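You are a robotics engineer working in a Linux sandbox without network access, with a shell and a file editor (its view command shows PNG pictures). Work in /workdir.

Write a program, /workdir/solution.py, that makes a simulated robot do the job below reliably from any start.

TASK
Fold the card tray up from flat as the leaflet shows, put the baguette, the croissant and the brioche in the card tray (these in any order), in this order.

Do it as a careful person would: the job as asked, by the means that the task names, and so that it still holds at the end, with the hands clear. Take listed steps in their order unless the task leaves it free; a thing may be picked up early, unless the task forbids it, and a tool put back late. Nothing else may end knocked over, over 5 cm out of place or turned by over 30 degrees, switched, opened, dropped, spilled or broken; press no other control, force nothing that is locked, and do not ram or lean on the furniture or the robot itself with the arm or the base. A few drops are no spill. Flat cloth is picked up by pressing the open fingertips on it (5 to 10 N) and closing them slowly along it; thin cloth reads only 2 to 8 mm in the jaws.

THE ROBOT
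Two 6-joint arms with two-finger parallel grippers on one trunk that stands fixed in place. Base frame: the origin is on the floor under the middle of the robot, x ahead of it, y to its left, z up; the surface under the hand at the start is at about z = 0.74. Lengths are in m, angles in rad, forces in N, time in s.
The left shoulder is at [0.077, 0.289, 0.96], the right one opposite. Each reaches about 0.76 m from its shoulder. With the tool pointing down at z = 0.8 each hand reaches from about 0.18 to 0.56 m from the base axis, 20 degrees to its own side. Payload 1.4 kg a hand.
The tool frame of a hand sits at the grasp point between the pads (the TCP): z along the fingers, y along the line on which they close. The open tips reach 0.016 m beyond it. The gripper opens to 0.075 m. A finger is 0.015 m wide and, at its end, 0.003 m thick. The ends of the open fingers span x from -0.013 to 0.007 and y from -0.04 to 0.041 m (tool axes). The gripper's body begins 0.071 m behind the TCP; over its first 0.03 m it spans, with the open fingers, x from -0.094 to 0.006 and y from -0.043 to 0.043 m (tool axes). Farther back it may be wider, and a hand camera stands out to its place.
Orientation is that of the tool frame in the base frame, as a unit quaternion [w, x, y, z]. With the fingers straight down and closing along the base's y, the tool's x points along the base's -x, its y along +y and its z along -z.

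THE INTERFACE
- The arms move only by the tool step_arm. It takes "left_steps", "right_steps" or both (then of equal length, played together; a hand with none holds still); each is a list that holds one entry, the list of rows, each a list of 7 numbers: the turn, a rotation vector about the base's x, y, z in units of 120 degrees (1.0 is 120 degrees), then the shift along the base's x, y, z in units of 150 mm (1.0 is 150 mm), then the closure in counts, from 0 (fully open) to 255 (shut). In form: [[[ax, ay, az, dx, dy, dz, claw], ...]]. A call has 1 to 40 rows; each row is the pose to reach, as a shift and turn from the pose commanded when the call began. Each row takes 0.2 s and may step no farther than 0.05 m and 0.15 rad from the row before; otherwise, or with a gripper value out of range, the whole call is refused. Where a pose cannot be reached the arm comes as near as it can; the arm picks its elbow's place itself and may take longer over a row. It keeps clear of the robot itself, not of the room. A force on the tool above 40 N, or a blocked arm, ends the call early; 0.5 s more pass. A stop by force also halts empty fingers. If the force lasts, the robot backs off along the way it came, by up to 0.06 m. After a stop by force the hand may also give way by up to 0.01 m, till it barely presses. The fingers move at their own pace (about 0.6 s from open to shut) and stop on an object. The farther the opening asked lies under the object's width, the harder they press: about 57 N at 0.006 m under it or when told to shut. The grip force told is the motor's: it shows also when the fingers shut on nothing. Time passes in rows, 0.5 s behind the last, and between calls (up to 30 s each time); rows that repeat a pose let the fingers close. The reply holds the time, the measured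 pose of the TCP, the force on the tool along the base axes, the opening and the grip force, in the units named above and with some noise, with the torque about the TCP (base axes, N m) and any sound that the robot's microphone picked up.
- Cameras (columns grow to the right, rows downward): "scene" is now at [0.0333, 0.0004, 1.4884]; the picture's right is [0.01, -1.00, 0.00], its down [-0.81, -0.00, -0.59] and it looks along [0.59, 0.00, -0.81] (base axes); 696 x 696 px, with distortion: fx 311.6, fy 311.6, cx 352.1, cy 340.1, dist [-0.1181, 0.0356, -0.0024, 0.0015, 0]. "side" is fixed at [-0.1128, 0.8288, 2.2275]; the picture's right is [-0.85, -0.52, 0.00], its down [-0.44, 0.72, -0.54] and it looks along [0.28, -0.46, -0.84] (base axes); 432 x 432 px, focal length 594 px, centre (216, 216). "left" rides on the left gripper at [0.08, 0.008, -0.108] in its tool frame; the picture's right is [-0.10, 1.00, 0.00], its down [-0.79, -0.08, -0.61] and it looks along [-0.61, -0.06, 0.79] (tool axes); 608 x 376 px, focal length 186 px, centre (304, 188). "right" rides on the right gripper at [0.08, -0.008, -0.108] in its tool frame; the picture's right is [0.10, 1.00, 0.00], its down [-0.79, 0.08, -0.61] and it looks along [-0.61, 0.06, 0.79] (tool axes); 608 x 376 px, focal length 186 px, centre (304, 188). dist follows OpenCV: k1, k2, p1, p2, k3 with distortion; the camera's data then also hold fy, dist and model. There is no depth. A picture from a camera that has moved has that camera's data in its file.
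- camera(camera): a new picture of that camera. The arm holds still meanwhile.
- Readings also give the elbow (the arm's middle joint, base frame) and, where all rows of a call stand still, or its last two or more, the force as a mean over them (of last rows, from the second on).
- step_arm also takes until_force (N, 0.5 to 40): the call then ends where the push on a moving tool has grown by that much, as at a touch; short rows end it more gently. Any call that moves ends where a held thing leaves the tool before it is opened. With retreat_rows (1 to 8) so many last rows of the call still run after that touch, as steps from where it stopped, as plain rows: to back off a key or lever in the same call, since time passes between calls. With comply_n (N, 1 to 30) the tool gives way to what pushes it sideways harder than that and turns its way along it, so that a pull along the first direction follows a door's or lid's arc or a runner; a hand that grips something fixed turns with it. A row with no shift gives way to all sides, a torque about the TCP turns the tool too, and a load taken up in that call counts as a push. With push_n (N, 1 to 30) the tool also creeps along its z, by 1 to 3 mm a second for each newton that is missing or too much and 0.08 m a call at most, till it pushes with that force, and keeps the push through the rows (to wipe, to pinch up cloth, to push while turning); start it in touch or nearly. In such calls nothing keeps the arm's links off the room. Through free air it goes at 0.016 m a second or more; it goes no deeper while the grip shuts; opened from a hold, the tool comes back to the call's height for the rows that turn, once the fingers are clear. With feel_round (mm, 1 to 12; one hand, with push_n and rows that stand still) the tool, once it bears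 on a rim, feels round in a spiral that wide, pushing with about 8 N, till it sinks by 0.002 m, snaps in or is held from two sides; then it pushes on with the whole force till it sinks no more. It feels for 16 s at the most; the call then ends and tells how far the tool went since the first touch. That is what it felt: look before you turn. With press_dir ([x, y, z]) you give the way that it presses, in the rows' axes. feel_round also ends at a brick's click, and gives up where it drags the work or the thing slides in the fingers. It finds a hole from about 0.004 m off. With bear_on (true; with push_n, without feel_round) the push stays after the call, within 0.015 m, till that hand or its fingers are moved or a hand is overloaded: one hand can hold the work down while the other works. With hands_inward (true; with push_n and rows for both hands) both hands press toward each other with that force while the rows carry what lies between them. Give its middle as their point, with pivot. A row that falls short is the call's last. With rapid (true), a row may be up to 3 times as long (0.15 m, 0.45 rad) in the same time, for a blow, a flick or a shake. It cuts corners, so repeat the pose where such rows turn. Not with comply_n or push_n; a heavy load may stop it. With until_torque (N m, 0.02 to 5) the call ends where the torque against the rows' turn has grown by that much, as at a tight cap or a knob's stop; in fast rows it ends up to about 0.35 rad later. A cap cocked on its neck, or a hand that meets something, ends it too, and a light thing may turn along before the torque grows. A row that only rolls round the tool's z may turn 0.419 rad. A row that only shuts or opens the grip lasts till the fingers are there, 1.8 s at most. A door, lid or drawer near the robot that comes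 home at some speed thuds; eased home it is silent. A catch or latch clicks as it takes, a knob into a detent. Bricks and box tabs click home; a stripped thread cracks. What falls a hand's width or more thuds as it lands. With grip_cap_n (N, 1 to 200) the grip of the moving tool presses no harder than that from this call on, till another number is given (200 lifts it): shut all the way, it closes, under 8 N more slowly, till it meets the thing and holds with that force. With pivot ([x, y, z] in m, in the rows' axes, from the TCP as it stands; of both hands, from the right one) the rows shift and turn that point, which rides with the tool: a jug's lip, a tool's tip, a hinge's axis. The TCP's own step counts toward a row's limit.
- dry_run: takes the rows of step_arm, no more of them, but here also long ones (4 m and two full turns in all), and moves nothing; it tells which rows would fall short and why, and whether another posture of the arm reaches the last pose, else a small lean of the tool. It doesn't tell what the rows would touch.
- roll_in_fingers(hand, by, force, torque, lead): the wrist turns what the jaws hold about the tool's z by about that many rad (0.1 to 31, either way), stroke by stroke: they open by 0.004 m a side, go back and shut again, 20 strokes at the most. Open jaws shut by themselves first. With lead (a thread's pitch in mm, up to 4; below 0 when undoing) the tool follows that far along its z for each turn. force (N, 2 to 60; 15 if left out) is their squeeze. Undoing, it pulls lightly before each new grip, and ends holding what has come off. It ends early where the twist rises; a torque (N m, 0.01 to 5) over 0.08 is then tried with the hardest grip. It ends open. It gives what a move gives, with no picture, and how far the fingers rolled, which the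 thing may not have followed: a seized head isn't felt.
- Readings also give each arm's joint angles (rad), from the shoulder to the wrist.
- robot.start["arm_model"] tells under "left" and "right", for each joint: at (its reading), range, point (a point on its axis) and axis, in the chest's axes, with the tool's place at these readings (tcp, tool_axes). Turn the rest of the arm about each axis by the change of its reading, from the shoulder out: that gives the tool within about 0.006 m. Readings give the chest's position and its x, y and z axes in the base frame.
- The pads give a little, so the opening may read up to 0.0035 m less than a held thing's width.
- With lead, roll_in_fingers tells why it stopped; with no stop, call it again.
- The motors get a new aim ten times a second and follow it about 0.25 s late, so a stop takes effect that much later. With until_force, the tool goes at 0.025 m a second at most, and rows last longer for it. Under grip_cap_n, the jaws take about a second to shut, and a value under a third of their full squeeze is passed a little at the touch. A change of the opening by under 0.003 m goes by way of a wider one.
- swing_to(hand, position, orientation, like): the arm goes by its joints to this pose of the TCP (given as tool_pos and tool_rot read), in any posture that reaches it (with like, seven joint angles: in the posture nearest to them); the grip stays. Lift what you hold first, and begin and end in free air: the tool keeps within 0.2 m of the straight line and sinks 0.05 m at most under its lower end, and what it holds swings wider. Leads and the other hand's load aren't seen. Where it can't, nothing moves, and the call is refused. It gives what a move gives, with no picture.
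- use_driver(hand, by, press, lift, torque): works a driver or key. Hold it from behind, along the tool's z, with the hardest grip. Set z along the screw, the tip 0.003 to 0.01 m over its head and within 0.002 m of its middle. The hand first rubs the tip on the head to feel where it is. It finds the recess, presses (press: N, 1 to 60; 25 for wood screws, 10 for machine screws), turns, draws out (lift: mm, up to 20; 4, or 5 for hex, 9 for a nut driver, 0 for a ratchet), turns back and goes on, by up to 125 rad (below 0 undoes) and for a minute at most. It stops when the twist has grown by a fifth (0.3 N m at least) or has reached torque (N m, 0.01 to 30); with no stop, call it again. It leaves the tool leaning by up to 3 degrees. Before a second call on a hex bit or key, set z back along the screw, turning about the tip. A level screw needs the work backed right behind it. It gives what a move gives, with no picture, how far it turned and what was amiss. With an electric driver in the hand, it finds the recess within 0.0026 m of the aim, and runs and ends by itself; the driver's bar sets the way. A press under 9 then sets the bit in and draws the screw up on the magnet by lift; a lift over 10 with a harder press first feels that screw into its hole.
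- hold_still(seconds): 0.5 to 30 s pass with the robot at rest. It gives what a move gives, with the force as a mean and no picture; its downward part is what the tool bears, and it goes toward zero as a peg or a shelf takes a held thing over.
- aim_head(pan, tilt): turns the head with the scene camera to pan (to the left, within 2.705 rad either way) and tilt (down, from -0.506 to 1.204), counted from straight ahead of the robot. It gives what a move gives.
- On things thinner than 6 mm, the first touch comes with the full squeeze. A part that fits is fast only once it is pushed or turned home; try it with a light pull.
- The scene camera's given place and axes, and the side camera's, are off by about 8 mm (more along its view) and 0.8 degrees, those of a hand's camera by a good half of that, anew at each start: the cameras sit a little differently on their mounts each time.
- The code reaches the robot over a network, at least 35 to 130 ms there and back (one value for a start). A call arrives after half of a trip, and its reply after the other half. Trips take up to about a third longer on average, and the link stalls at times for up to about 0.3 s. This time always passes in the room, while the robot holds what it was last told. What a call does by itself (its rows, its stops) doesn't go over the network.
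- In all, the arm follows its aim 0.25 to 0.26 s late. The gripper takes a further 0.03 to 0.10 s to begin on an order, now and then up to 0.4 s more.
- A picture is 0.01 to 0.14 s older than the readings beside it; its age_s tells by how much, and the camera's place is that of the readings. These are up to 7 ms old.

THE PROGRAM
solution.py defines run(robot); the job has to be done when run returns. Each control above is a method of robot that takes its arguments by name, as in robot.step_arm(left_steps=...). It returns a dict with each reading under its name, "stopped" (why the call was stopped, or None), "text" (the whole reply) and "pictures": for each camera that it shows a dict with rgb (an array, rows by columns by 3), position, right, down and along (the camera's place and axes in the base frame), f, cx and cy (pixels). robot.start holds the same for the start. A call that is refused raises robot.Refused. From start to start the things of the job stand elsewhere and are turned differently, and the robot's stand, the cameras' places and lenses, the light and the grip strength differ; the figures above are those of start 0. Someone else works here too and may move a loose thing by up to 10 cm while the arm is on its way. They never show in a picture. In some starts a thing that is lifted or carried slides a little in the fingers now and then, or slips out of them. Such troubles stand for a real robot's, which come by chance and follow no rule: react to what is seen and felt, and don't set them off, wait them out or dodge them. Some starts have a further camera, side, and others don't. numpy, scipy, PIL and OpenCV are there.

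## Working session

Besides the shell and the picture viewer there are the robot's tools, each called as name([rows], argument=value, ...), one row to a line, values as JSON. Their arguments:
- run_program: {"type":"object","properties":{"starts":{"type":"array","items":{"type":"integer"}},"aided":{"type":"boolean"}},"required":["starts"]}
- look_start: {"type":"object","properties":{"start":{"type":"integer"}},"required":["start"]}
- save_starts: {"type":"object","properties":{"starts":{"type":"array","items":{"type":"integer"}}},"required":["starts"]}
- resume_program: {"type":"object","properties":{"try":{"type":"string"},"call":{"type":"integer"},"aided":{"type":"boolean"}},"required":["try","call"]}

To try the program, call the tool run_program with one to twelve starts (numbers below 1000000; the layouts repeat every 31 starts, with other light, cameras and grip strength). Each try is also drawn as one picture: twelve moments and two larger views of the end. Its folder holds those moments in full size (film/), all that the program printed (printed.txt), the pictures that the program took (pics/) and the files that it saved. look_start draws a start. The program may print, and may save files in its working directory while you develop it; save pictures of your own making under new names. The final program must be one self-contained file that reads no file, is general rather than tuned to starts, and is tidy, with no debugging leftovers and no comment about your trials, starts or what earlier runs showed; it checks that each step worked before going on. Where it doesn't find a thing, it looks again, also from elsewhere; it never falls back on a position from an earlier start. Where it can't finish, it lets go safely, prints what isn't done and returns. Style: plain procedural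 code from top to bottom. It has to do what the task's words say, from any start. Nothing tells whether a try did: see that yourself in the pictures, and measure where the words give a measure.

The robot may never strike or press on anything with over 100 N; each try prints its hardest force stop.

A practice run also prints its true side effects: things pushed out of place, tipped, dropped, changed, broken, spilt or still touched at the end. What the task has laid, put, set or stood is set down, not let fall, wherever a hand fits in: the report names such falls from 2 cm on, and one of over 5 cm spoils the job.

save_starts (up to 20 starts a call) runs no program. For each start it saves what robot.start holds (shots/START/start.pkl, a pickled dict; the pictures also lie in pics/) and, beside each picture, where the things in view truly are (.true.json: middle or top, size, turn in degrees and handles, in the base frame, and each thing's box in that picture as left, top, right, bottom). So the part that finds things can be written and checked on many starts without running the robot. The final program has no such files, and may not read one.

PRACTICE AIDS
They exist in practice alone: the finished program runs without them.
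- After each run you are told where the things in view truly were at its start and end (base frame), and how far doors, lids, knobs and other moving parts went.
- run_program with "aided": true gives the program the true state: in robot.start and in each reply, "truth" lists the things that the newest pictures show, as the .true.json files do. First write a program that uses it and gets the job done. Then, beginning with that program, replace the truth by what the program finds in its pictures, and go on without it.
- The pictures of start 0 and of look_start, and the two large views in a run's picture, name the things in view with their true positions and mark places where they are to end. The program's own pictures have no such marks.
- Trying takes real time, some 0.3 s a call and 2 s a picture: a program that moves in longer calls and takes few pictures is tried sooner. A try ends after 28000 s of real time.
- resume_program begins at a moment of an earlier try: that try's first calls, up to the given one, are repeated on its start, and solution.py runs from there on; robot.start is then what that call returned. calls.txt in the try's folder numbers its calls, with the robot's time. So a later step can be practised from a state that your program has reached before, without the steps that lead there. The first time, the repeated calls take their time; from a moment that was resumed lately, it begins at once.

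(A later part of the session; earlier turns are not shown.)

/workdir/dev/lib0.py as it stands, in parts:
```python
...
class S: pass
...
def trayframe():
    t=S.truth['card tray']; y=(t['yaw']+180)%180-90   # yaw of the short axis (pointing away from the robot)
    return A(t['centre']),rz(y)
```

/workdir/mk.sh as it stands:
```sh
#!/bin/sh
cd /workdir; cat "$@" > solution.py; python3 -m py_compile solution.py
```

View /workdir/v/a.png

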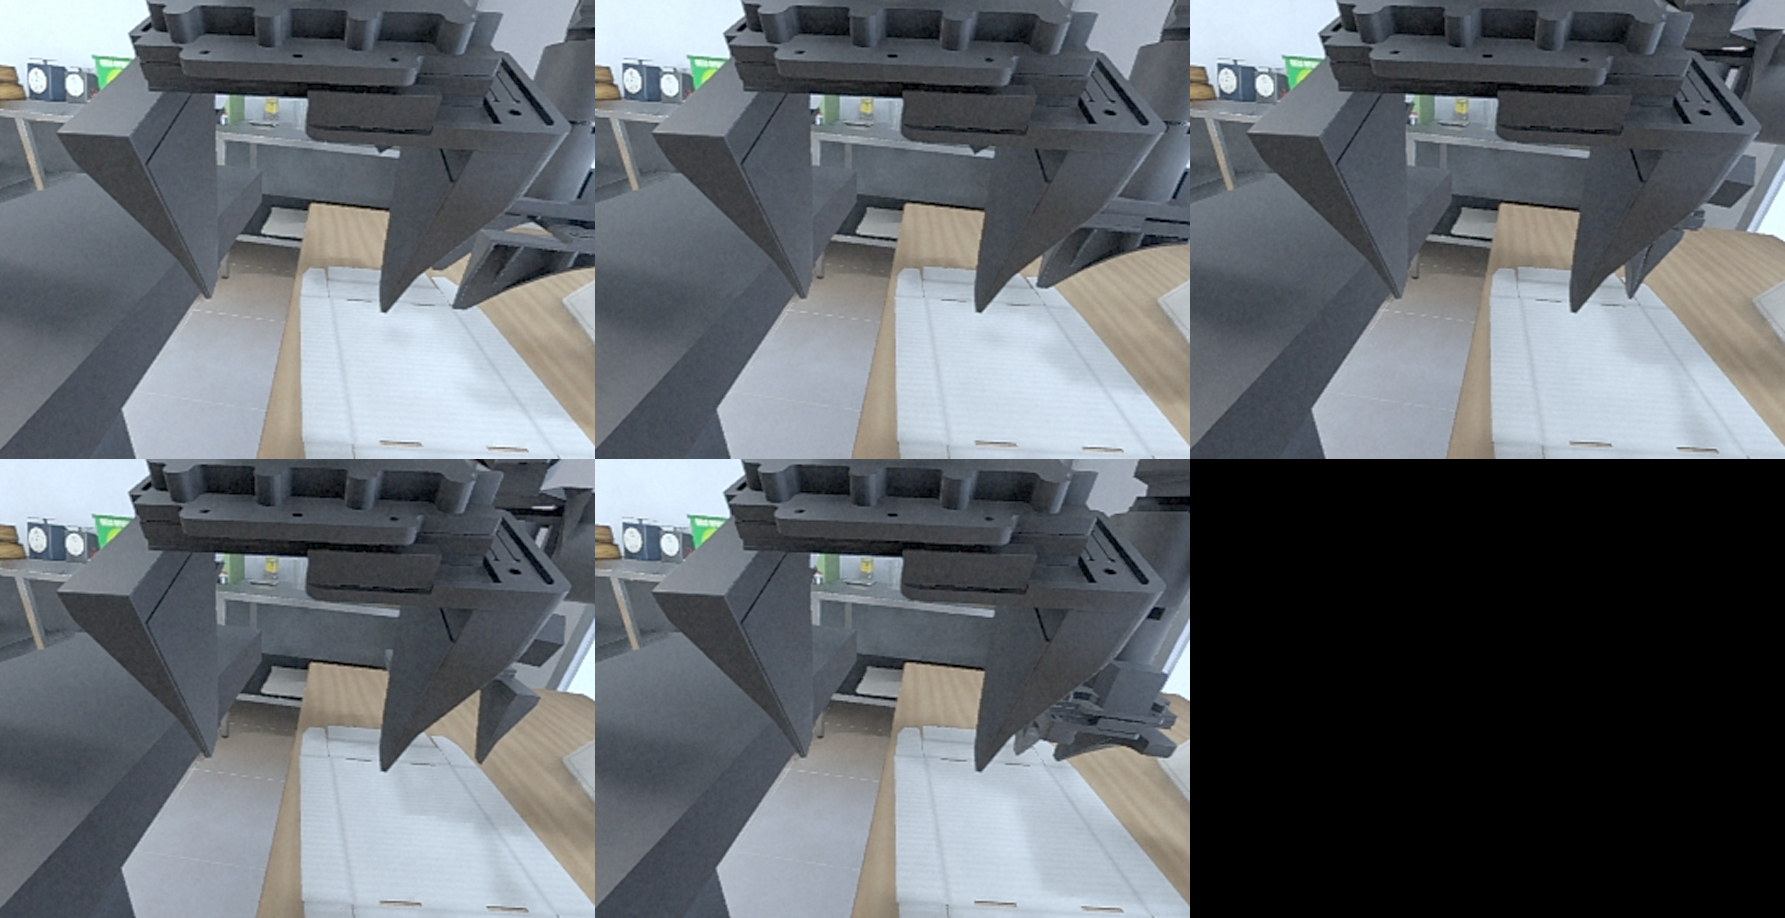

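```bash
cd /workdir; cat > dev/akin.py <<'E'
import numpy as np
from scipy.spatial.transform import Rotation as Rot
A=np.array
SIDE={'left':1,'right':-1}
UPPER,FORE,FORE_OFF,WRIST=0.264,0.245,0.0603,0.0739
TCP_OFF=A([0.044,0,0.1662])
LOW=A([-2.583,-1.535,0.035,-1.535,0.035,-2.059]); HIGH=A([3.019,2.059,3.054,1.535,3.106,2.059])
def RX(a): c,s=np.cos(a),np.sin(a); return A([[1,0,0],[0,c,-s],[0,s,c]])
def RY(a): c,s=np.cos(a),np.sin(a); return A([[c,0,s],[0,1,0],[-s,0,c]])
def RZ(a): c,s=np.cos(a),np.sin(a); return A([[c,-s,0],[s,c,0],[0,0,1]])
def fk(h,q,chain=False):
    s=SIDE[h]; R=RZ(-s*q[0]); pts=[A([0.06,s*0.3,0.9595])+R@[0.02,0,0]]
    R=R@RY(q[1]); pts.append(pts[-1]+R@[0,0,UPPER])
    R=R@RY(q[2]); pts.append(pts[-1]+R@[-FORE_OFF,0,FORE])
    R=R@RY(q[3]); pts.append(pts[-1]+R@[0,0,WRIST])
    R=R@RX(-s*(q[4]-np.pi/2))@RZ(-s*q[5]); p=pts[-1]+R@TCP_OFF
    return (p,R,pts) if chain else (p,R)
def ik(h,p,R):
    s=SIDE[h]; w=p-R@TCP_OFF-[0.06,s*0.3,0.9595]
    az=np.arctan2(w[1],w[0]); L=RZ(-az)@R
    pitch=np.arctan2(L[0,2],L[2,2])%(2*np.pi); yaw=-np.arcsin(np.clip(L[1,2],-1,1))
    K=RX(-yaw)@RY(-pitch)@L; roll=np.arctan2(K[1,0],K[0,0])
    r=np.hypot(w[0],w[1])-0.02-WRIST*np.sin(pitch); z=w[2]-WRIST*np.cos(pitch)
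    L2=np.hypot(FORE,FORE_OFF); c=(r*r+z*z-UPPER**2-L2**2)/(2*UPPER*L2)
    bend=np.arccos(np.clip(c,-1,1)); q2=np.arctan2(r,z)-np.arctan2(L2*np.sin(bend),UPPER+L2*np.cos(bend))
    q3=bend+np.arctan2(FORE_OFF,FORE)
    return A([-s*az,q2,q3,pitch-q2-q3,np.pi/2-s*yaw,-s*roll]),c
E
python3 - <<'E'
import sys,pickle; sys.path.insert(0,'dev')
from lib0 import *; from akin import *
import matplotlib; matplotlib.use('Agg')
E
python3 - <<'E'
import sys,pickle; sys.path.insert(0,'dev')
from lib0 import *; from akin import *
for s in (1,20):
    L,M,T=pickle.load(open(f'runs/005_start{s}/id.pkl','rb'))
    for hh in ('left','right'):
        qc=A([ik(h,pc,Rc)[0] for h,pc,Rc,r in L if h==hh]); qm=A([A(r[h+'_joint angles'])[[0,1,3,4,5,6]] for h,pc,Rc,r in L if h==hh])
        e=(qm-qc)*1000; d=np.diff(qm,axis=0,prepend=qm[:1])*1000
        if s==1 and hh=='left':
            for i in range(3,21): print(i%3,np.round(d[i]).astype(int),np.round(e[i]).astype(int))
        print(s,hh)
        for k,nm in((0,'fast'),(2,'slow')):
          o=''
          for j in range(6):
            m=(np.arange(len(e))%3==k)
            a=e[m&(d[:,j]>5),j]; b=e[m&(d[:,j]<-5),j]
            o+=f' J{j+1} +:{a.mean():.0f}~{a.std():.0f} -:{b.mean():.0f}~{b.std():.0f} |'
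          print(nm,o)
E
```

```text
0 [ 111 -208  270 -246 -138 -715] [-10  21  -9  17  11  26]
1 [  0   0   0  -7  -3 -18] [-10  21  -9  10   8   8]
2 [ 26 -50  12   0   0  60] [-11  19 -14 -13  -5 -18]
0 [  84  372 -474  117  275 -222] [ -4 -19  15 -21 -26  32]
1 [  0   0   0   5  16 -19] [ -4 -19  15 -16 -10  13]
2 [ 37  48 -86  89  46  49] [ -6 -20  18 -21 -21 -17]
0 [ 248 -185  283  175 -114 -140] [ -7  18 -10 -19  12  10]
1 [ 0  0  0  5 -5 -5] [ -7  18 -10 -14   7   5]
2 [  5   2 -40  58   2  21] [-11   5  14 -16   6 -15]
0 [-220  -89   71   47  174 1014] [  8  16  -7 -11 -16 -27]
1 [ 0 -2  2  2  4 21] [  8  14  -5  -9 -12  -6]
2 [ 45   4 -54 122  12  57] [ -9 -20  22 -19 -18 -15]
0 [  51  293 -325  -66 -543  -61] [ -9 -20  21  12  32  13]
1 [  0   0   0  -2 -19  -3] [ -9 -20  21  10  13  10]
2 [37 -5  2  3 45  3] [ -5  29  -3  -8 -14 -11]
0 [  -42   188  -300    49   328 -1236] [  8 -18  -8  20 -16  34]
1 [  0   2   0  -5   4 -24] [  8 -16  -8  15 -12  10]
2 [-47   0  -9   2 -26 -73] [  9 -20  18  -7  16  16]
1 left
fast  J1 +:-7~2 -:7~2 | J2 +:-22~3 -:18~4 | J3 +:-8~4 -:12~16 | J4 +:-21~23 -:12~15 | J5 +:-18~5 -:22~7 | J6 +:-28~10 -:24~11 |
slow  J1 +:-8~2 -:8~1 | J2 +:-20~3 -:26~5 | J3 +:-18~2 -:18~4 | J4 +:-17~3 -:21~1 | J5 +:-17~2 -:13~2 | J6 +:-14~3 -:14~1 |
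1 right
fast  J1 +:-6~2 -:6~2 | J2 +:-18~5 -:6~14 | J3 +:-10~6 -:20~4 | J4 +:-26~14 -:1~26 | J5 +:-23~11 -:19~11 | J6 +:-29~11 -:39~8 |
slow  J1 +:-7~1 -:9~2 | J2 +:-16~5 -:16~4 | J3 +:-16~3 -:18~2 | J4 +:-15~6 -:18~6 | J5 +:-15~1 -:17~2 | J6 +:-16~3 -:16~4 |
20 left
fast  J1 +:-6~3 -:8~2 | J2 +:-19~4 -:19~3 | J3 +:-11~3 -:10~14 | J4 +:-18~20 -:11~18 | J5 +:-15~6 -:20~9 | J6 +:-25~6 -:25~11 |
slow  J1 +:-7~1 -:6~1 | J2 +:-19~4 -:22~3 | J3 +:-15~3 -:18~4 | J4 +:-15~4 -:20~1 | J5 +:-13~2 -:12~2 | J6 +:-12~3 -:11~1 |
20 right
fast  J1 +:-6~2 -:6~2 | J2 +:-17~4 -:3~14 | J3 +:-10~7 -:19~3 | J4 +:-27~13 -:3~24 | J5 +:-23~6 -:14~8 | J6 +:-30~11 -:35~4 |
slow  J1 +:-7~1 -:7~1 | J2 +:-16~5 -:13~3 | J3 +:-11~3 -:18~1 | J4 +:-14~3 -:13~6 | J5 +:-14~2 -:13~2 | J6 +:-12~4 -:14~3 |Traceback (most recent call last):
  File "<stdin>", line 3, in <module>
ModuleNotFoundError: No module named 'matplotlib'
```

```bash
cd /workdir; cat > dev/vis0.py <<'E'
import numpy as np,cv2
A=np.array
def camRT(c):
    R=A([c['right'],c['down'],c['along']],float); U,_,V=np.linalg.svd(R); return U@V,A(c['position'],float)
def proj(c,P,RT=None):
    R,t=RT or camRT(c); X=(A(P)-t)@R.T; x=X[...,0]/X[...,2]; y=X[...,1]/X[...,2]
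    if 'dist' in c:
        k1,k2,p1,p2,k3=c['dist']; r2=x*x+y*y; g=1+r2*(k1+r2*(k2+r2*k3))
        x,y=x*g+2*p1*x*y+p2*(r2+2*x*x),y*g+p1*(r2+2*y*y)+2*p2*x*y
    return np.stack([c['cx']+c['f']*x,c['cy']+c.get('fy',c['f'])*y],-1)
E
python3 - <<'E'
import sys,pickle; sys.path.insert(0,'dev')
from lib0 import *; from vis0 import *
L,M,T=pickle.load(open(f'runs/005_start1/id.pkl','rb'))
S.truth=T; c0,R0=trayframe()
ims=[]
for h,pc,Rc,r in L:
    if 'pic' in r: ims.append(r['pic']['rgb'])
M=np.vstack([np.hstack(ims[i*3:i*3+3]) for i in range(3)])
cv2.imwrite('v/a.png',M[:,:,::-1])
E
```

```text
(no output)
```

View /workdir/v/a.png

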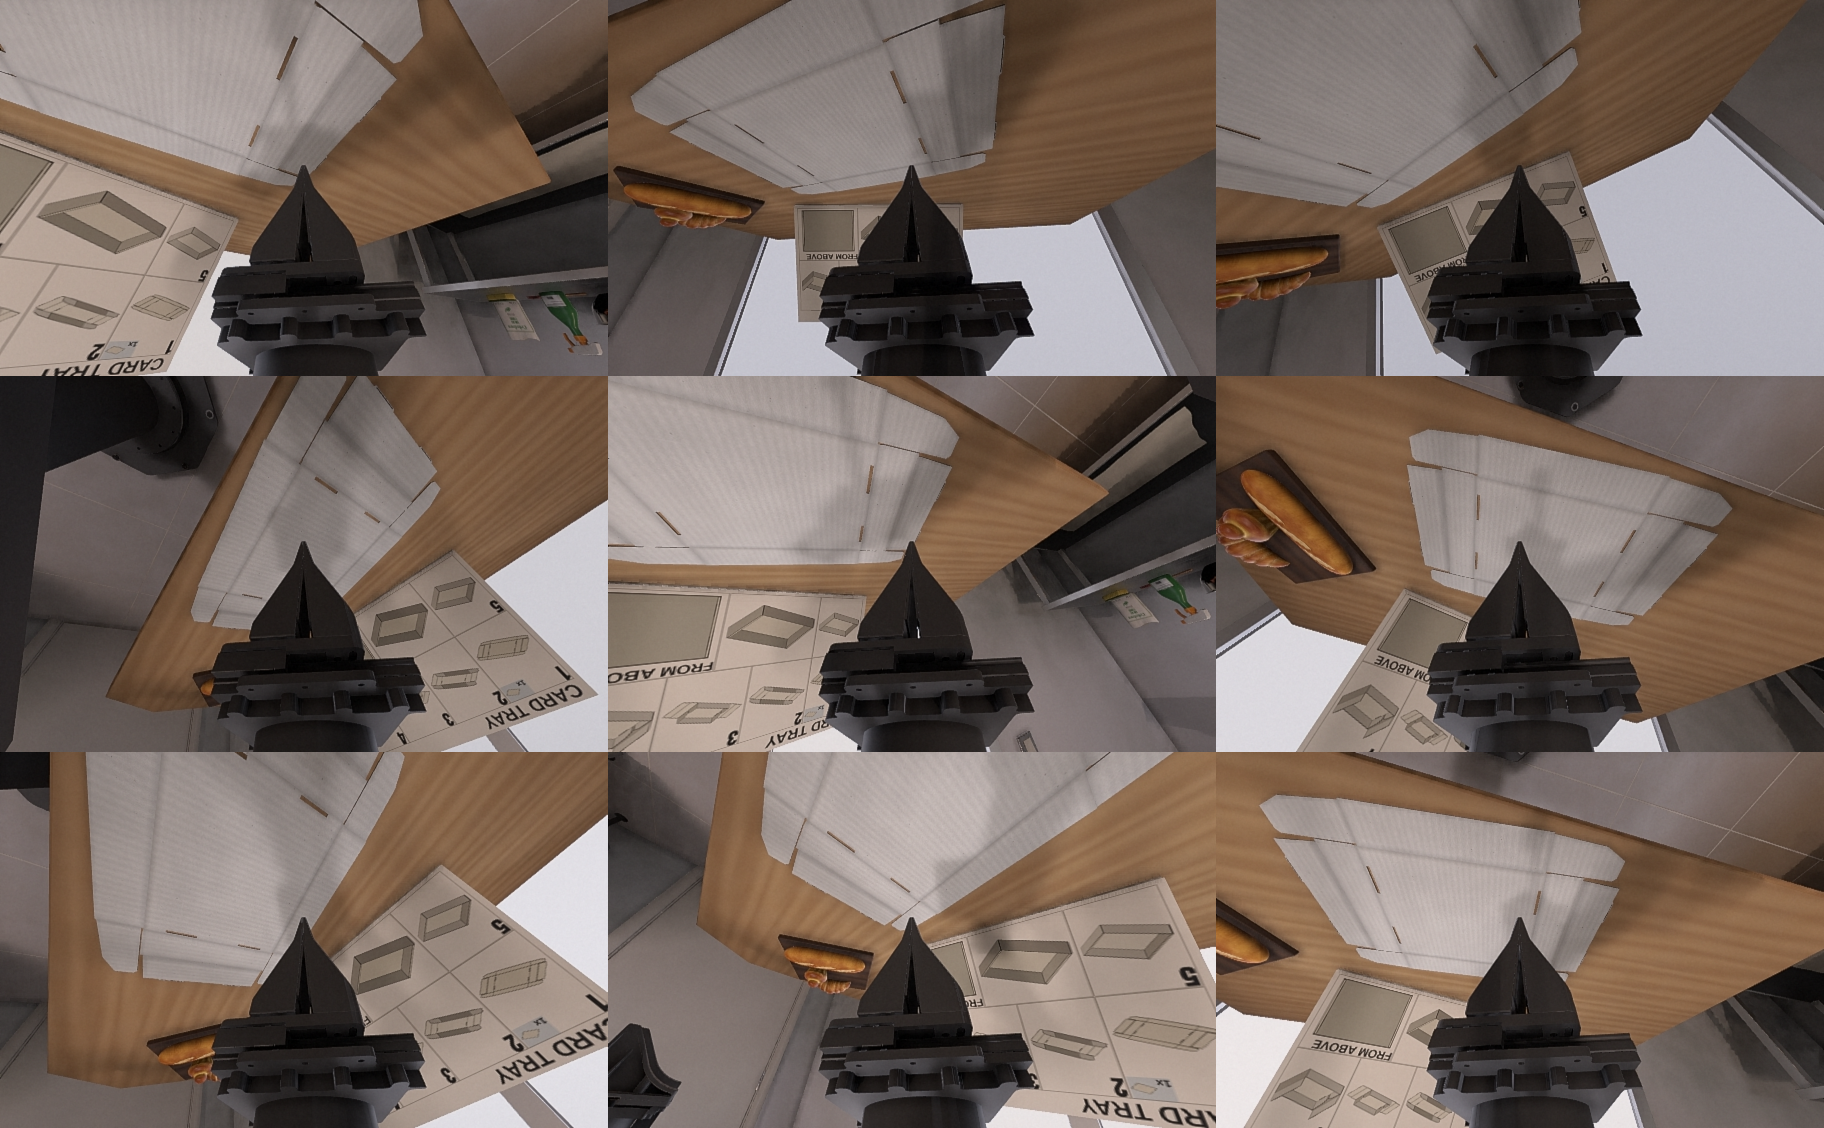

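```bash
cd /workdir; python3 - <<'E'
import sys,pickle; sys.path.insert(0,'dev')
from lib0 import *; from vis0 import *
L,M,T=pickle.load(open(f'runs/005_start1/id.pkl','rb'))
S.truth=T; c0,R0=trayframe()
P=[r['pic'] for h,pc,Rc,r in L if 'pic' in r]
ims=[]
for c in (P[5],P[3]):
    v,u=np.meshgrid(np.arange(0.16,-0.16,-0.0004),np.arange(0.23,-0.23,-0.0004),indexing='ij')
    W=R0.apply(np.stack([v,u,0*u+0.001],-1).reshape(-1,3)).reshape(*u.shape,3)+c0
    m=proj(c,W).astype(np.float32)
    ims.append(cv2.remap(c['rgb'],m[...,0],m[...,1],cv2.INTER_CUBIC))
cv2.imwrite('v/a.png',np.vstack(ims)[:,:,::-1])
E
```

```text
(no output)
```

View /workdir/v/a.png

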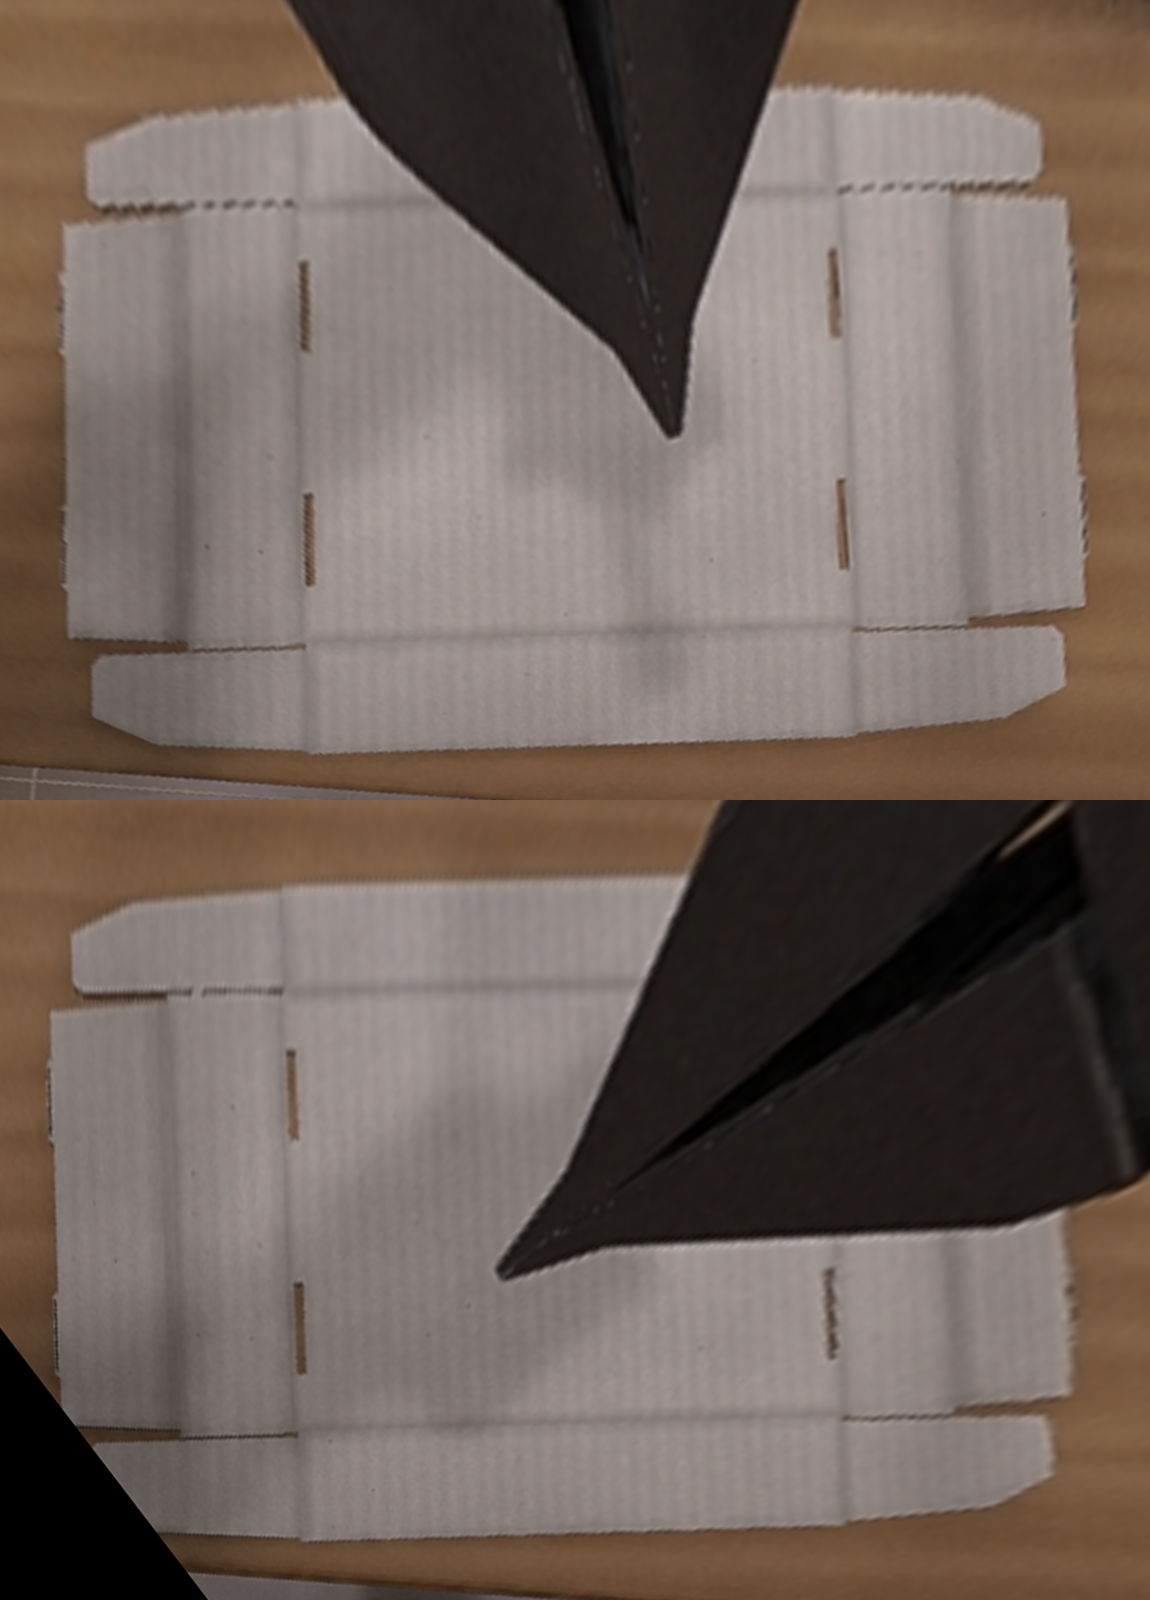

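```bash
cd /workdir; cat > dev/lib1.py <<'E'
import pickle, cv2
np.set_printoptions(precision=4,suppress=True,linewidth=200)
def q2R(q): return Rot.from_quat([q[1],q[2],q[3],q[0]]).as_matrix()
def R2q(R):
    q=Rot.from_matrix(R).as_quat(); return [float(q[3]),float(q[0]),float(q[1]),float(q[2])]
def logR(R): return Rot.from_matrix(R).as_rotvec()
def expR(v): return Rot.from_rotvec(v).as_matrix()
DOWN=A([[-1.,0,0],[0,1,0],[0,0,-1]])
rad=np.radians
def rz(d): return RZ(rad(d))
def rx(d): return RX(rad(d))
def ry(d): return RY(rad(d))
PLAY=A([7,19,16,17,14,13])*1e-3
class S: pass
def init(robot):
    S.robot=robot; S.last=robot.start; S.cmd={}; S.claw={}; S.goal={}; S.truth={}; S.push={}
    for h in ('left','right'):
        S.cmd[h]=meas(h); S.goal[h]=meas(h); S.claw[h]=int(np.clip(round(255*(1-S.last[h+'_opening']/0.075)),0,255))
    note(robot.start)
def note(r):
    for t in r.get('truth',[]): S.truth[t['name']]=t
    if 'left_tool_pos' in r: S.last=r
    return r
def meas(h): return A(S.last[h+'_tool_pos']),q2R(S.last[h+'_tool_rot'])
def force(h): return A(S.last[h+'_wrist_force'])
def swing(h,p,R,**k):
    q,c=ik(h,A(p),R)
    r=note(S.robot.swing_to(hand=h,position=[float(x) for x in p],orientation=R2q(R),like=[float(x) for x in np.insert(q,2,0)],**k)); S.cmd[h]=S.goal[h]=(A(p,float),R); return r
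def sample(h,pts,step,rstep):
    p,R=S.goal[h]; c=S.claw[h]; out=[]
    for pt in pts:
        q=p if pt[0] is None else A(pt[0],float); Q=R if len(pt)<2 or pt[1] is None else pt[1]
        c2=c if len(pt)<3 or pt[2] is None else pt[2]
        rv=logR(Q@R.T)
        n=max(1,int(np.ceil(np.linalg.norm(q-p)/step-1e-6)),int(np.ceil(np.linalg.norm(rv)/rstep-1e-6)))
        for i in range(1,n+1): out.append((p+(q-p)*i/n,expR(rv*i/n)@R,c2))
        p,R,c=q,Q,c2
    return out
def compensate(h,rows,gain):
    q=ik(h,*meas(h))[0]; qc=ik(h,*S.cmd[h])[0]; out=[]; d=PLAY*gain
    for p,R,c in rows:
        qd,cc=ik(h,p,R)
        if abs(cc)>1 or (qd<LOW).any() or (qd>HIGH).any(): print('  !! out of reach',h,p,qd,cc)
        up=qd>q+3e-4; dn=qd<q-3e-4
        qc=np.where(up,qd+d,np.where(dn,qd-d,np.clip(qc,qd-d,qd+d))); q=np.where(up|dn,qd,q)
        out.append(fk(h,qc)+(c,))
    return out
def go(h,pts,step=0.02,rstep=0.08,gain=0.9,**k):
    rows=sample(h,pts,step,rstep); S.goal[h]=rows[-1][:2]
    rows=compensate(h,rows,gain); fine=[]; p,R=S.cmd[h]
    for q,Q,c in rows:
        rv=logR(Q@R.T); n=int(max(np.linalg.norm(q-p)/0.048,np.linalg.norm(rv)/0.145))+1
        fine+=[(p+(q-p)*i/n,expR(rv*i/n)@R,c) for i in range(1,n+1)]; p,R=q,Q
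    rows=fine
    while rows:
        part,rows=rows[:40],rows[40:]
        p0,R0=S.cmd[h]
        enc=[[float(x) for x in list(logR(R@R0.T)/rad(120))+list((p-p0)/0.15)]+[int(c)] for p,R,c in part]
        r=note(S.robot.step_arm(**{h+'_steps':[enc]},**k))
        S.cmd[h]=part[-1][:2]; S.claw[h]=part[-1][2]
        if r['stopped']:
            S.cmd[h]=S.goal[h]=meas(h); print('  STOP',r['stopped']); break
    return r
def extra(r):
    std=('t:','left_','right_','chest','head pan','left joints allow','right joints allow')
    return [l for l in r['text'].split('\n') if not l.startswith(std)]
def rep(h,tag=''):
    p,R=meas(h); pc,Rc=S.goal[h]
    print(f"{tag} t={S.last['t']} {h[0]} p={p} err={np.round((p-pc)*1000,1)} rot={np.round(np.degrees(logR(R@Rc.T)),1)} F={force(h)} o={S.last[h+'_opening']}",*extra(S.last))
def pic(c):
    r=note(S.robot.camera(camera=c)); return r['pictures'][c]
SH={'front wall':'F','back wall':'B','right front ear':'RFe','right back ear':'RBe','left front ear':'LFe','left back ear':'LBe','right outer wall':'Ro','right wall top':'Rt','right inner wall':'Ri','left outer wall':'Lo','left wall top':'Lt','left inner wall':'Li'}
def ang(tag=''):
    T=S.truth; t=T['card tray']
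    print('   ',tag,'tray',t['centre'],t['yaw'],'tilt',t['tilt'],' '.join(f"{v}={T['card tray '+k]['now']:.0f}" for k,v in SH.items() if 'card tray '+k in T and abs(T['card tray '+k]['now'])>0.5))
def trayframe():
    t=S.truth['card tray']; y=(t['yaw']+180)%180-90
    return A(t['centre']),rz(y)
E
cat > dev/e3.py <<'E'
def run(robot):
    init(robot)
    c,T=trayframe()
    swing('left',[0.38,0.14,0.93],DOWN)
    swing('right',[0.38,-0.03,1.02],rz(90)*1@ry(-75)@DOWN); go('right',[(None,None,255)]*2)
    P=[]
    for name,yaw,claw,y in [('side',0,255,0.09),('frontO',90,0,0.15),('front',90,255,0.15),('back',-90,0,0.17)]:
        go('left',[([0.38,0.17,0.91],None),([0.38,0.17,0.91],rz(yaw)@DOWN,claw),([0.38,y,0.91],None),(None,None,claw),(None,None,claw),(None,None,claw)]); rep('left')
        p=pic('right'); P.append((name,p,meas('left'),meas('right')))
    pickle.dump(P,open('fing.pkl','wb'))
    swing('left',[0.33,0.3,0.93],DOWN)
    # hold the base with the right hand
    Rr=rz(45)@ry(-20)@DOWN
    hp=c+T@[0,-0.05,0]
    swing('right',hp+[0,0,0.1],Rr); go('right',[(hp+[0,0,0.03],None,255)]); rep('right'); go('right',[(hp+[0,0,0.0],None,255)],step=0.008); rep('right')
    # left flap: beak toward the tray
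    Rl=T@rz(90)@DOWN
    print('ik',ik('left',c+T@[0,0.22,0.016],Rl))
    go('left',[(c+T@[0,0.225,0.08],Rl,255)]); rep('left')
    go('left',[(c+T@[0,0.225,0.025],)]); rep('left')
    go('left',[(c+T@[0,0.225,0.011],)],step=0.005); rep('left'); pic('left')
    for u in (0.215,0.21,0.205,0.2,0.195,0.19):
        go('left',[(c+T@[0,u,0.011],)],step=0.005); rep('left',u); ang()
    pic('left')
    for a in (5,10,15,20,30,45,60,75,90,105):
        r=0.08
        go('left',[(c+T@[0,0.111+r*np.cos(rad(a)),0.013+r*np.sin(rad(a))],)],step=0.005); rep('left',a); ang()
        if a in(15,45,105): pic('left'); ang('pic')
    go('left',[(c+T@[0,0.2,0.14],)]); pic('scene'); ang('rel')
    robot.hold_still(seconds=10); pic('scene'); ang('10s')
E
./mk.sh dev/akin.py dev/lib1.py dev/e3.py
```

```text
(no output)
```

run_program(starts=[1], aided=true)

```text
start 1: the program ran to its end; ended at 70 s after 44 calls; force stops 0; side effects: card tray is still touched; picture: runs/006_start1/film.png
truly, at the start (base frame, m): card tray middle [0.413, 0.098, 0.741], turned -84.0 degrees; baguette middle [0.496, -0.276, 0.77], turned -59.0 degrees; card tray inside top [0.417, 0.098, 0.742], turned -84.0 degrees; croissant middle [0.587, -0.426, 0.771], turned -59.0 degrees; brioche middle [0.515, -0.365, 0.78], turned -59.0 degrees; card tray front wall middle [0.303, 0.086, 0.741], turned to 0.0 degrees (shut 90.0, open 0.0); card tray right front ear middle [0.32, -0.061, 0.741], turned to 0.0 degrees (shut 90.0, open 0.0); card tray right outer wall middle [0.427, -0.035, 0.741], turned to 0.0 degrees (shut 90.0, open 0.0); card tray right wall top middle [0.43, -0.059, 0.741], turned to 0.0 degrees (shut 90.0, open 0.0); card tray right inner wall middle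 [0.432, -0.083, 0.741], turned to 0.0 degrees (shut 90.0, open 0.0); card tray left front ear middle [0.289, 0.233, 0.741], turned to 0.0 degrees (shut 90.0, open 0.0); card tray left outer wall middle [0.4, 0.23, 0.741], turned to 0.0 degrees (shut 90.0, open 0.0); card tray left wall top middle [0.397, 0.254, 0.741], turned to 0.0 degrees (shut 90.0, open 0.0); card tray back wall middle [0.523, 0.109, 0.741], turned to 0.0 degrees (shut 90.0, open 0.0); card tray right back ear middle [0.537, -0.038, 0.741], turned to 0.0 degrees (shut 90.0, open 0.0); card tray left inner wall middle [0.394, 0.278, 0.741], turned to 0.0 degrees (shut 90.0, open 0.0)
truly, at the end (base frame, m): card tray middle [0.415, 0.096, 0.741], turned -84.0 degrees; baguette middle [0.496, -0.276, 0.77], turned -59.0 degrees; card tray inside top [0.419, 0.097, 0.742], turned -84.0 degrees; croissant middle [0.587, -0.426, 0.771], turned -59.0 degrees; brioche middle [0.515, -0.365, 0.78], turned -59.0 degrees; card tray right outer wall middle [0.429, -0.036, 0.741], turned to 0.1 degrees (shut 90.0, open 0.0); card tray right wall top middle [0.432, -0.06, 0.741], turned to -0.0 degrees (shut 90.0, open 0.0); card tray front wall middle [0.305, 0.085, 0.741], turned to 0.0 degrees (shut 90.0, open 0.0); card tray back wall middle [0.525, 0.108, 0.741], turned to 0.0 degrees (shut 90.0, open 0.0); card tray right inner wall middle [0.434, -0.084, 0.741], turned to -0.0 degrees (shut 90.0, open 0.0); card tray left inner wall middle [0.395, 0.277, 0.741], turned to -0.0 degrees (shut 90.0, open 0.0); card tray left wall top middle [0.398, 0.253, 0.741], turned to 0.0 degrees (shut 90.0, open 0.0); card tray right front ear middle [0.322, -0.062, 0.741], turned to 0.0 degrees (shut 90.0,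 open 0.0); card tray right back ear middle [0.539, -0.039, 0.741], turned to 0.0 degrees (shut 90.0, open 0.0); card tray left outer wall middle [0.401, 0.229, 0.741], turned to 0.1 degrees (shut 90.0, open 0.0); card tray left front ear middle [0.291, 0.232, 0.741], turned to 0.0 degrees (shut 90.0, open 0.0)
truly, parts that move: card tray front wall turns from 90 (shut) to 0 (open) degrees: 0 at the start, 0 to 0 on the way, 0 at the end; card tray right front ear turns from 90 (shut) to 0 (open) degrees: 0 at the start, 0 to 0 on the way, 0 at the end; card tray right outer wall turns from 90 (shut) to 0 (open) degrees: 0 at the start, 0 to 0.1 on the way, 0.1 at the end; card tray right wall top turns from 90 (shut) to 0 (open) degrees: 0 at the start, 0 to 0 on the way, -0 at the end; card tray right inner wall turns from 90 (shut) to 0 (open) degrees: 0 at the start, 0 to 0 on the way, -0 at the end; card tray left front ear turns from 90 (shut) to 0 (open) degrees: 0 at the start, 0 to 0 on the way, 0 at the end; card tray left outer wall turns from 90 (shut) to 0 (open) degrees: 0 at the start, 0 to 0.1 on the way, 0.1 at the end; card tray left wall top turns from 90 (shut) to 0 (open) degrees: 0 at the start, 0 to 0 on the way, 0 at the end
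4, 0.098, 0.741] -84.0 tilt 0 
0.205 t=41.8 l p=[0.3885 0.3185 0.7538] err=[-3.1 16.6  1.8] rot=[2.2 0.6 0.8] F=[-0.2  8.4  8.3] o=0.0
     tray [0.414, 0.098, 0.741] -84.0 tilt 0 
0.2 t=42.6 l p=[0.3886 0.3178 0.7541] err=[-3.5 20.9  2.1] rot=[3.3 0.7 0.9] F=[-1.4  8.6 10. ] o=0.0
     tray [0.414, 0.098, 0.741] -84.0 tilt 0 
0.195 t=43.4 l p=[0.3888 0.3171 0.7541] err=[-3.8 25.2  2.1] rot=[4.3 0.9 1.1] F=[-2.7 10.6 11.5] o=0.0
     tray [0.414, 0.098, 0.741] -84.0 tilt 0 
0.19 t=44.1 l p=[0.3889 0.3166 0.7542] err=[-4.2 29.6  2.2] rot=[5.3 1.1 1.3] F=[-1.4  9.7 11.7] o=0.0
     tray [0.414, 0.098, 0.741] -84.0 tilt 0 
5 t=45.2 l p=[0.3902 0.3015 0.7568] err=[-2.9 13.8 -4.2] rot=[3.2 0.8 0.2] F=[-1.4  1.6 -3.3] o=0.0
     tray [0.414, 0.096, 0.741] -84.0 tilt 0 
10 t=46.2 l p=[0.3928 0.2859 0.7668] err=[-0.4 -0.8 -1.1] rot=[-0.3  0.3  0.2] F=[-0.3  1.  -3.3] o=0.0
     tray [0.414, 0.096, 0.741] -84.0 tilt 0 
15 t=47.2 l p=[0.3918 0.2856 0.7729] err=[-1.5  0.4 -1.8] rot=[-0.   0.5  0.2] F=[-0.1  1.6 -2.5] o=0.0
     tray [0.414, 0.096, 0.741] -84.0 tilt 0 
    pic tray [0.414, 0.096, 0.741] -84.0 tilt 0 
20 t=48.3 l p=[0.3919 0.2822 0.7799] err=[-1.6 -1.  -1.5] rot=[-0.3  0.6  0. ] F=[ 0.9  1.4 -3.9] o=0.0
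     tray [0.414, 0.096, 0.741] -84.0 tilt 0 
30 t=49.4 l p=[0.3931 0.2778 0.7922] err=[-1.1  0.5 -1.8] rot=[0.1 0.6 0.3] F=[-0.3  1.2 -3.4] o=0.0
     tray [0.414, 0.096, 0.741] -84.0 tilt 0 
45 t=51.0 l p=[0.3938 0.2646 0.8084] err=[-1.7 -0.1 -2.2] rot=[-0.2  0.6  0.2] F=[ 0.4  1.5 -2.7] o=0.0
     tray [0.414, 0.096, 0.741] -84.0 tilt 0 
    pic tray [0.414, 0.096, 0.741] -84.0 tilt 0 
60 t=52.7 l p=[0.3955 0.2488 0.8202] err=[-1.7  0.6 -3.1] rot=[0.2 0.7 0. ] F=[ 0.1  0.8 -2.9] o=0.0
     tray [0.415, 0.096, 0.741] -84.0 tilt 0 
75 t=54.4 l p=[0.3969 0.2286 0.8292] err=[-2.3 -0.4 -2.1] rot=[-0.1  0.4  0.2] F=[ 0.2  0.5 -3.1] o=0.0
     tray [0.415, 0.096, 0.741] -84.0 tilt 0 
90 t=56.0 l p=[0.4008 0.2108 0.8334] err=[-0.6  2.4 -0.6] rot=[ 0.2  0.2 -0.2] F=[-4.7  2.4  1.8] o=0.0
     tray [0.415, 0.096, 0.741] -84.0 tilt 0 
105 t=57.6 l p=[0.4047 0.1912 0.8311] err=[ 1.1  3.4 -0.2] rot=[-0.3 -0.3  0.3] F=[-4.6  2.1  0.6] o=0.0 left hand out of reach, approached as far as the arm can: row 5 (row 5: the arm would meet the other arm; short by 0.003 m and 0.0 rad)
     tray [0.415, 0.096, 0.741] -84.0 tilt 0 
    pic tray [0.415, 0.096, 0.741] -84.0 tilt 0 
    rel tray [0.415, 0.096, 0.741] -84.0 tilt 0 
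    10s tray [0.415, 0.096, 0.741] -84.0 tilt 0
```

```bash
cd /workdir; head -19 runs/006_start1/printed.txt | cut -c1-170; ls runs/006_start1/pics/*.png; python3 - <<'E'
import pickle,cv2,numpy as np,glob
P=pickle.load(open('runs/006_start1/fing.pkl','rb'))
ims=[cv2.resize(p['rgb'][0:200,154:454].copy(),None,fx=2,fy=2,interpolation=cv2.INTER_CUBIC)[:,:,::-1] for n,p,_,_ in P]
fs=sorted(glob.glob('runs/006_start1/pics/*_left.png'))[1:3]
ims+=[cv2.resize(cv2.imread(f)[50:250,154:454].copy(),None,fx=2,fy=2,interpolation=cv2.INTER_CUBIC) for f in fs]
M=np.vstack([np.hstack(ims[:3]),np.hstack(ims[3:])])
cv2.imwrite('v/a.png',(255*(M/255.)**0.7).astype(np.uint8))
E
```

```text
 t=7.0 l p=[0.3764 0.0872 0.9107] err=[-3.6 -2.8  0.7] rot=[-0.2  0.3 -0.2] F=[-6.4  4.1 -1.1] o=0.0
 t=13.3 l p=[0.3802 0.1506 0.9094] err=[ 0.2  0.6 -0.6] rot=[ 0.3  0.2 -0.2] F=[-5.2  2.4 -0.9] o=0.0746
 t=15.6 l p=[0.3783 0.1492 0.908 ] err=[-1.7 -0.8 -2. ] rot=[-0.1  0.4  0.2] F=[-5.2  2.7 -1.3] o=0.0
 t=25.9 l p=[0.3803 0.1706 0.9071] err=[ 0.3  0.6 -2.9] rot=[0.3 0.  0.2] F=[ 4.4 -2.   0.2] o=0.075
 t=30.0 r p=[0.4172 0.0479 0.7714] err=[-1.  -0.4  0.4] rot=[ 0.1  0.1 -0.1] F=[0.  1.1 3. ] o=0.0
 t=31.4 r p=[0.4191 0.0493 0.7584] err=[ 0.9  1.  17.4] rot=[ 0.3 -0.6  0. ] F=[-2.5 -1.1  8.7] o=0.0
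ik (array([-0.184 ,  0.5609,  2.0797,  0.5009,  1.5708,  1.4915]), np.float64(-0.26443472573811944))
 t=36.2 l p=[0.3864 0.3196 0.8199] err=[-3.1 -2.2 -1.1] rot=[-0.2  0.3 -1.1] F=[-0.3 -1.3  1.7] o=0.0
 t=37.4 l p=[0.3846 0.322  0.7651] err=[-4.9  0.2 -0.9] rot=[-0.1  1.   0.2] F=[-0.2 -1.1  2.1] o=0.0
 t=38.6 l p=[0.3883 0.3206 0.7536] err=[-1.2 -1.2  1.6] rot=[-0.1  0.4  0. ] F=[-0.5  0.8  4.9] o=0.0
0.215 t=40.0 l p=[0.3886 0.3196 0.754 ] err=[-1.9  7.8  2. ] rot=[1.2 0.5 0.4] F=[1.4 4.  2.9] o=0.0
     tray [0.414, 0.098, 0.741] -84.0 tilt 0 
0.21 t=40.8 l p=[0.3885 0.3189 0.7539] err=[-2.5 12.1  1.9] rot=[1.1 0.5 0.6] F=[0.3 6.2 8.1] o=0.0
     tray [0.414, 0.098, 0.741] -84.0 tilt 0 
0.205 t=41.8 l p=[0.3885 0.3185 0.7538] err=[-3.1 16.6  1.8] rot=[2.2 0.6 0.8] F=[-0.2  8.4  8.3] o=0.0
     tray [0.414, 0.098, 0.741] -84.0 tilt 0 
0.2 t=42.6 l p=[0.3886 0.3178 0.7541] err=[-3.5 20.9  2.1] rot=[3.3 0.7 0.9] F=[-1.4  8.6 10. ] o=0.0
     tray [0.414, 0.098, 0.741] -84.0 tilt 0 
0.195 t=43.4 l p=[0.3888 0.3171 0.7541] err=[-3.8 25.2  2.1] rot=[4.3 0.9 1.1] F=[-2.7 10.6 11.5] o=0.0
runs/006_start1/pics/000_left.png
runs/006_start1/pics/000_right.png
runs/006_start1/pics/000_scene.png
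runs/006_start1/pics/000_side.png
runs/006_start1/pics/006_right.png
runs/006_start1/pics/009_right.png
runs/006_start1/pics/011_right.png
runs/006_start1/pics/015_right.png
runs/006_start1/pics/025_left.png
runs/006_start1/pics/033_left.png
runs/006_start1/pics/038_left.png
runs/006_start1/pics/042_left.png
runs/006_start1/pics/048_left.png
runs/006_start1/pics/051_scene.png
runs/006_start1/pics/054_scene.png
```

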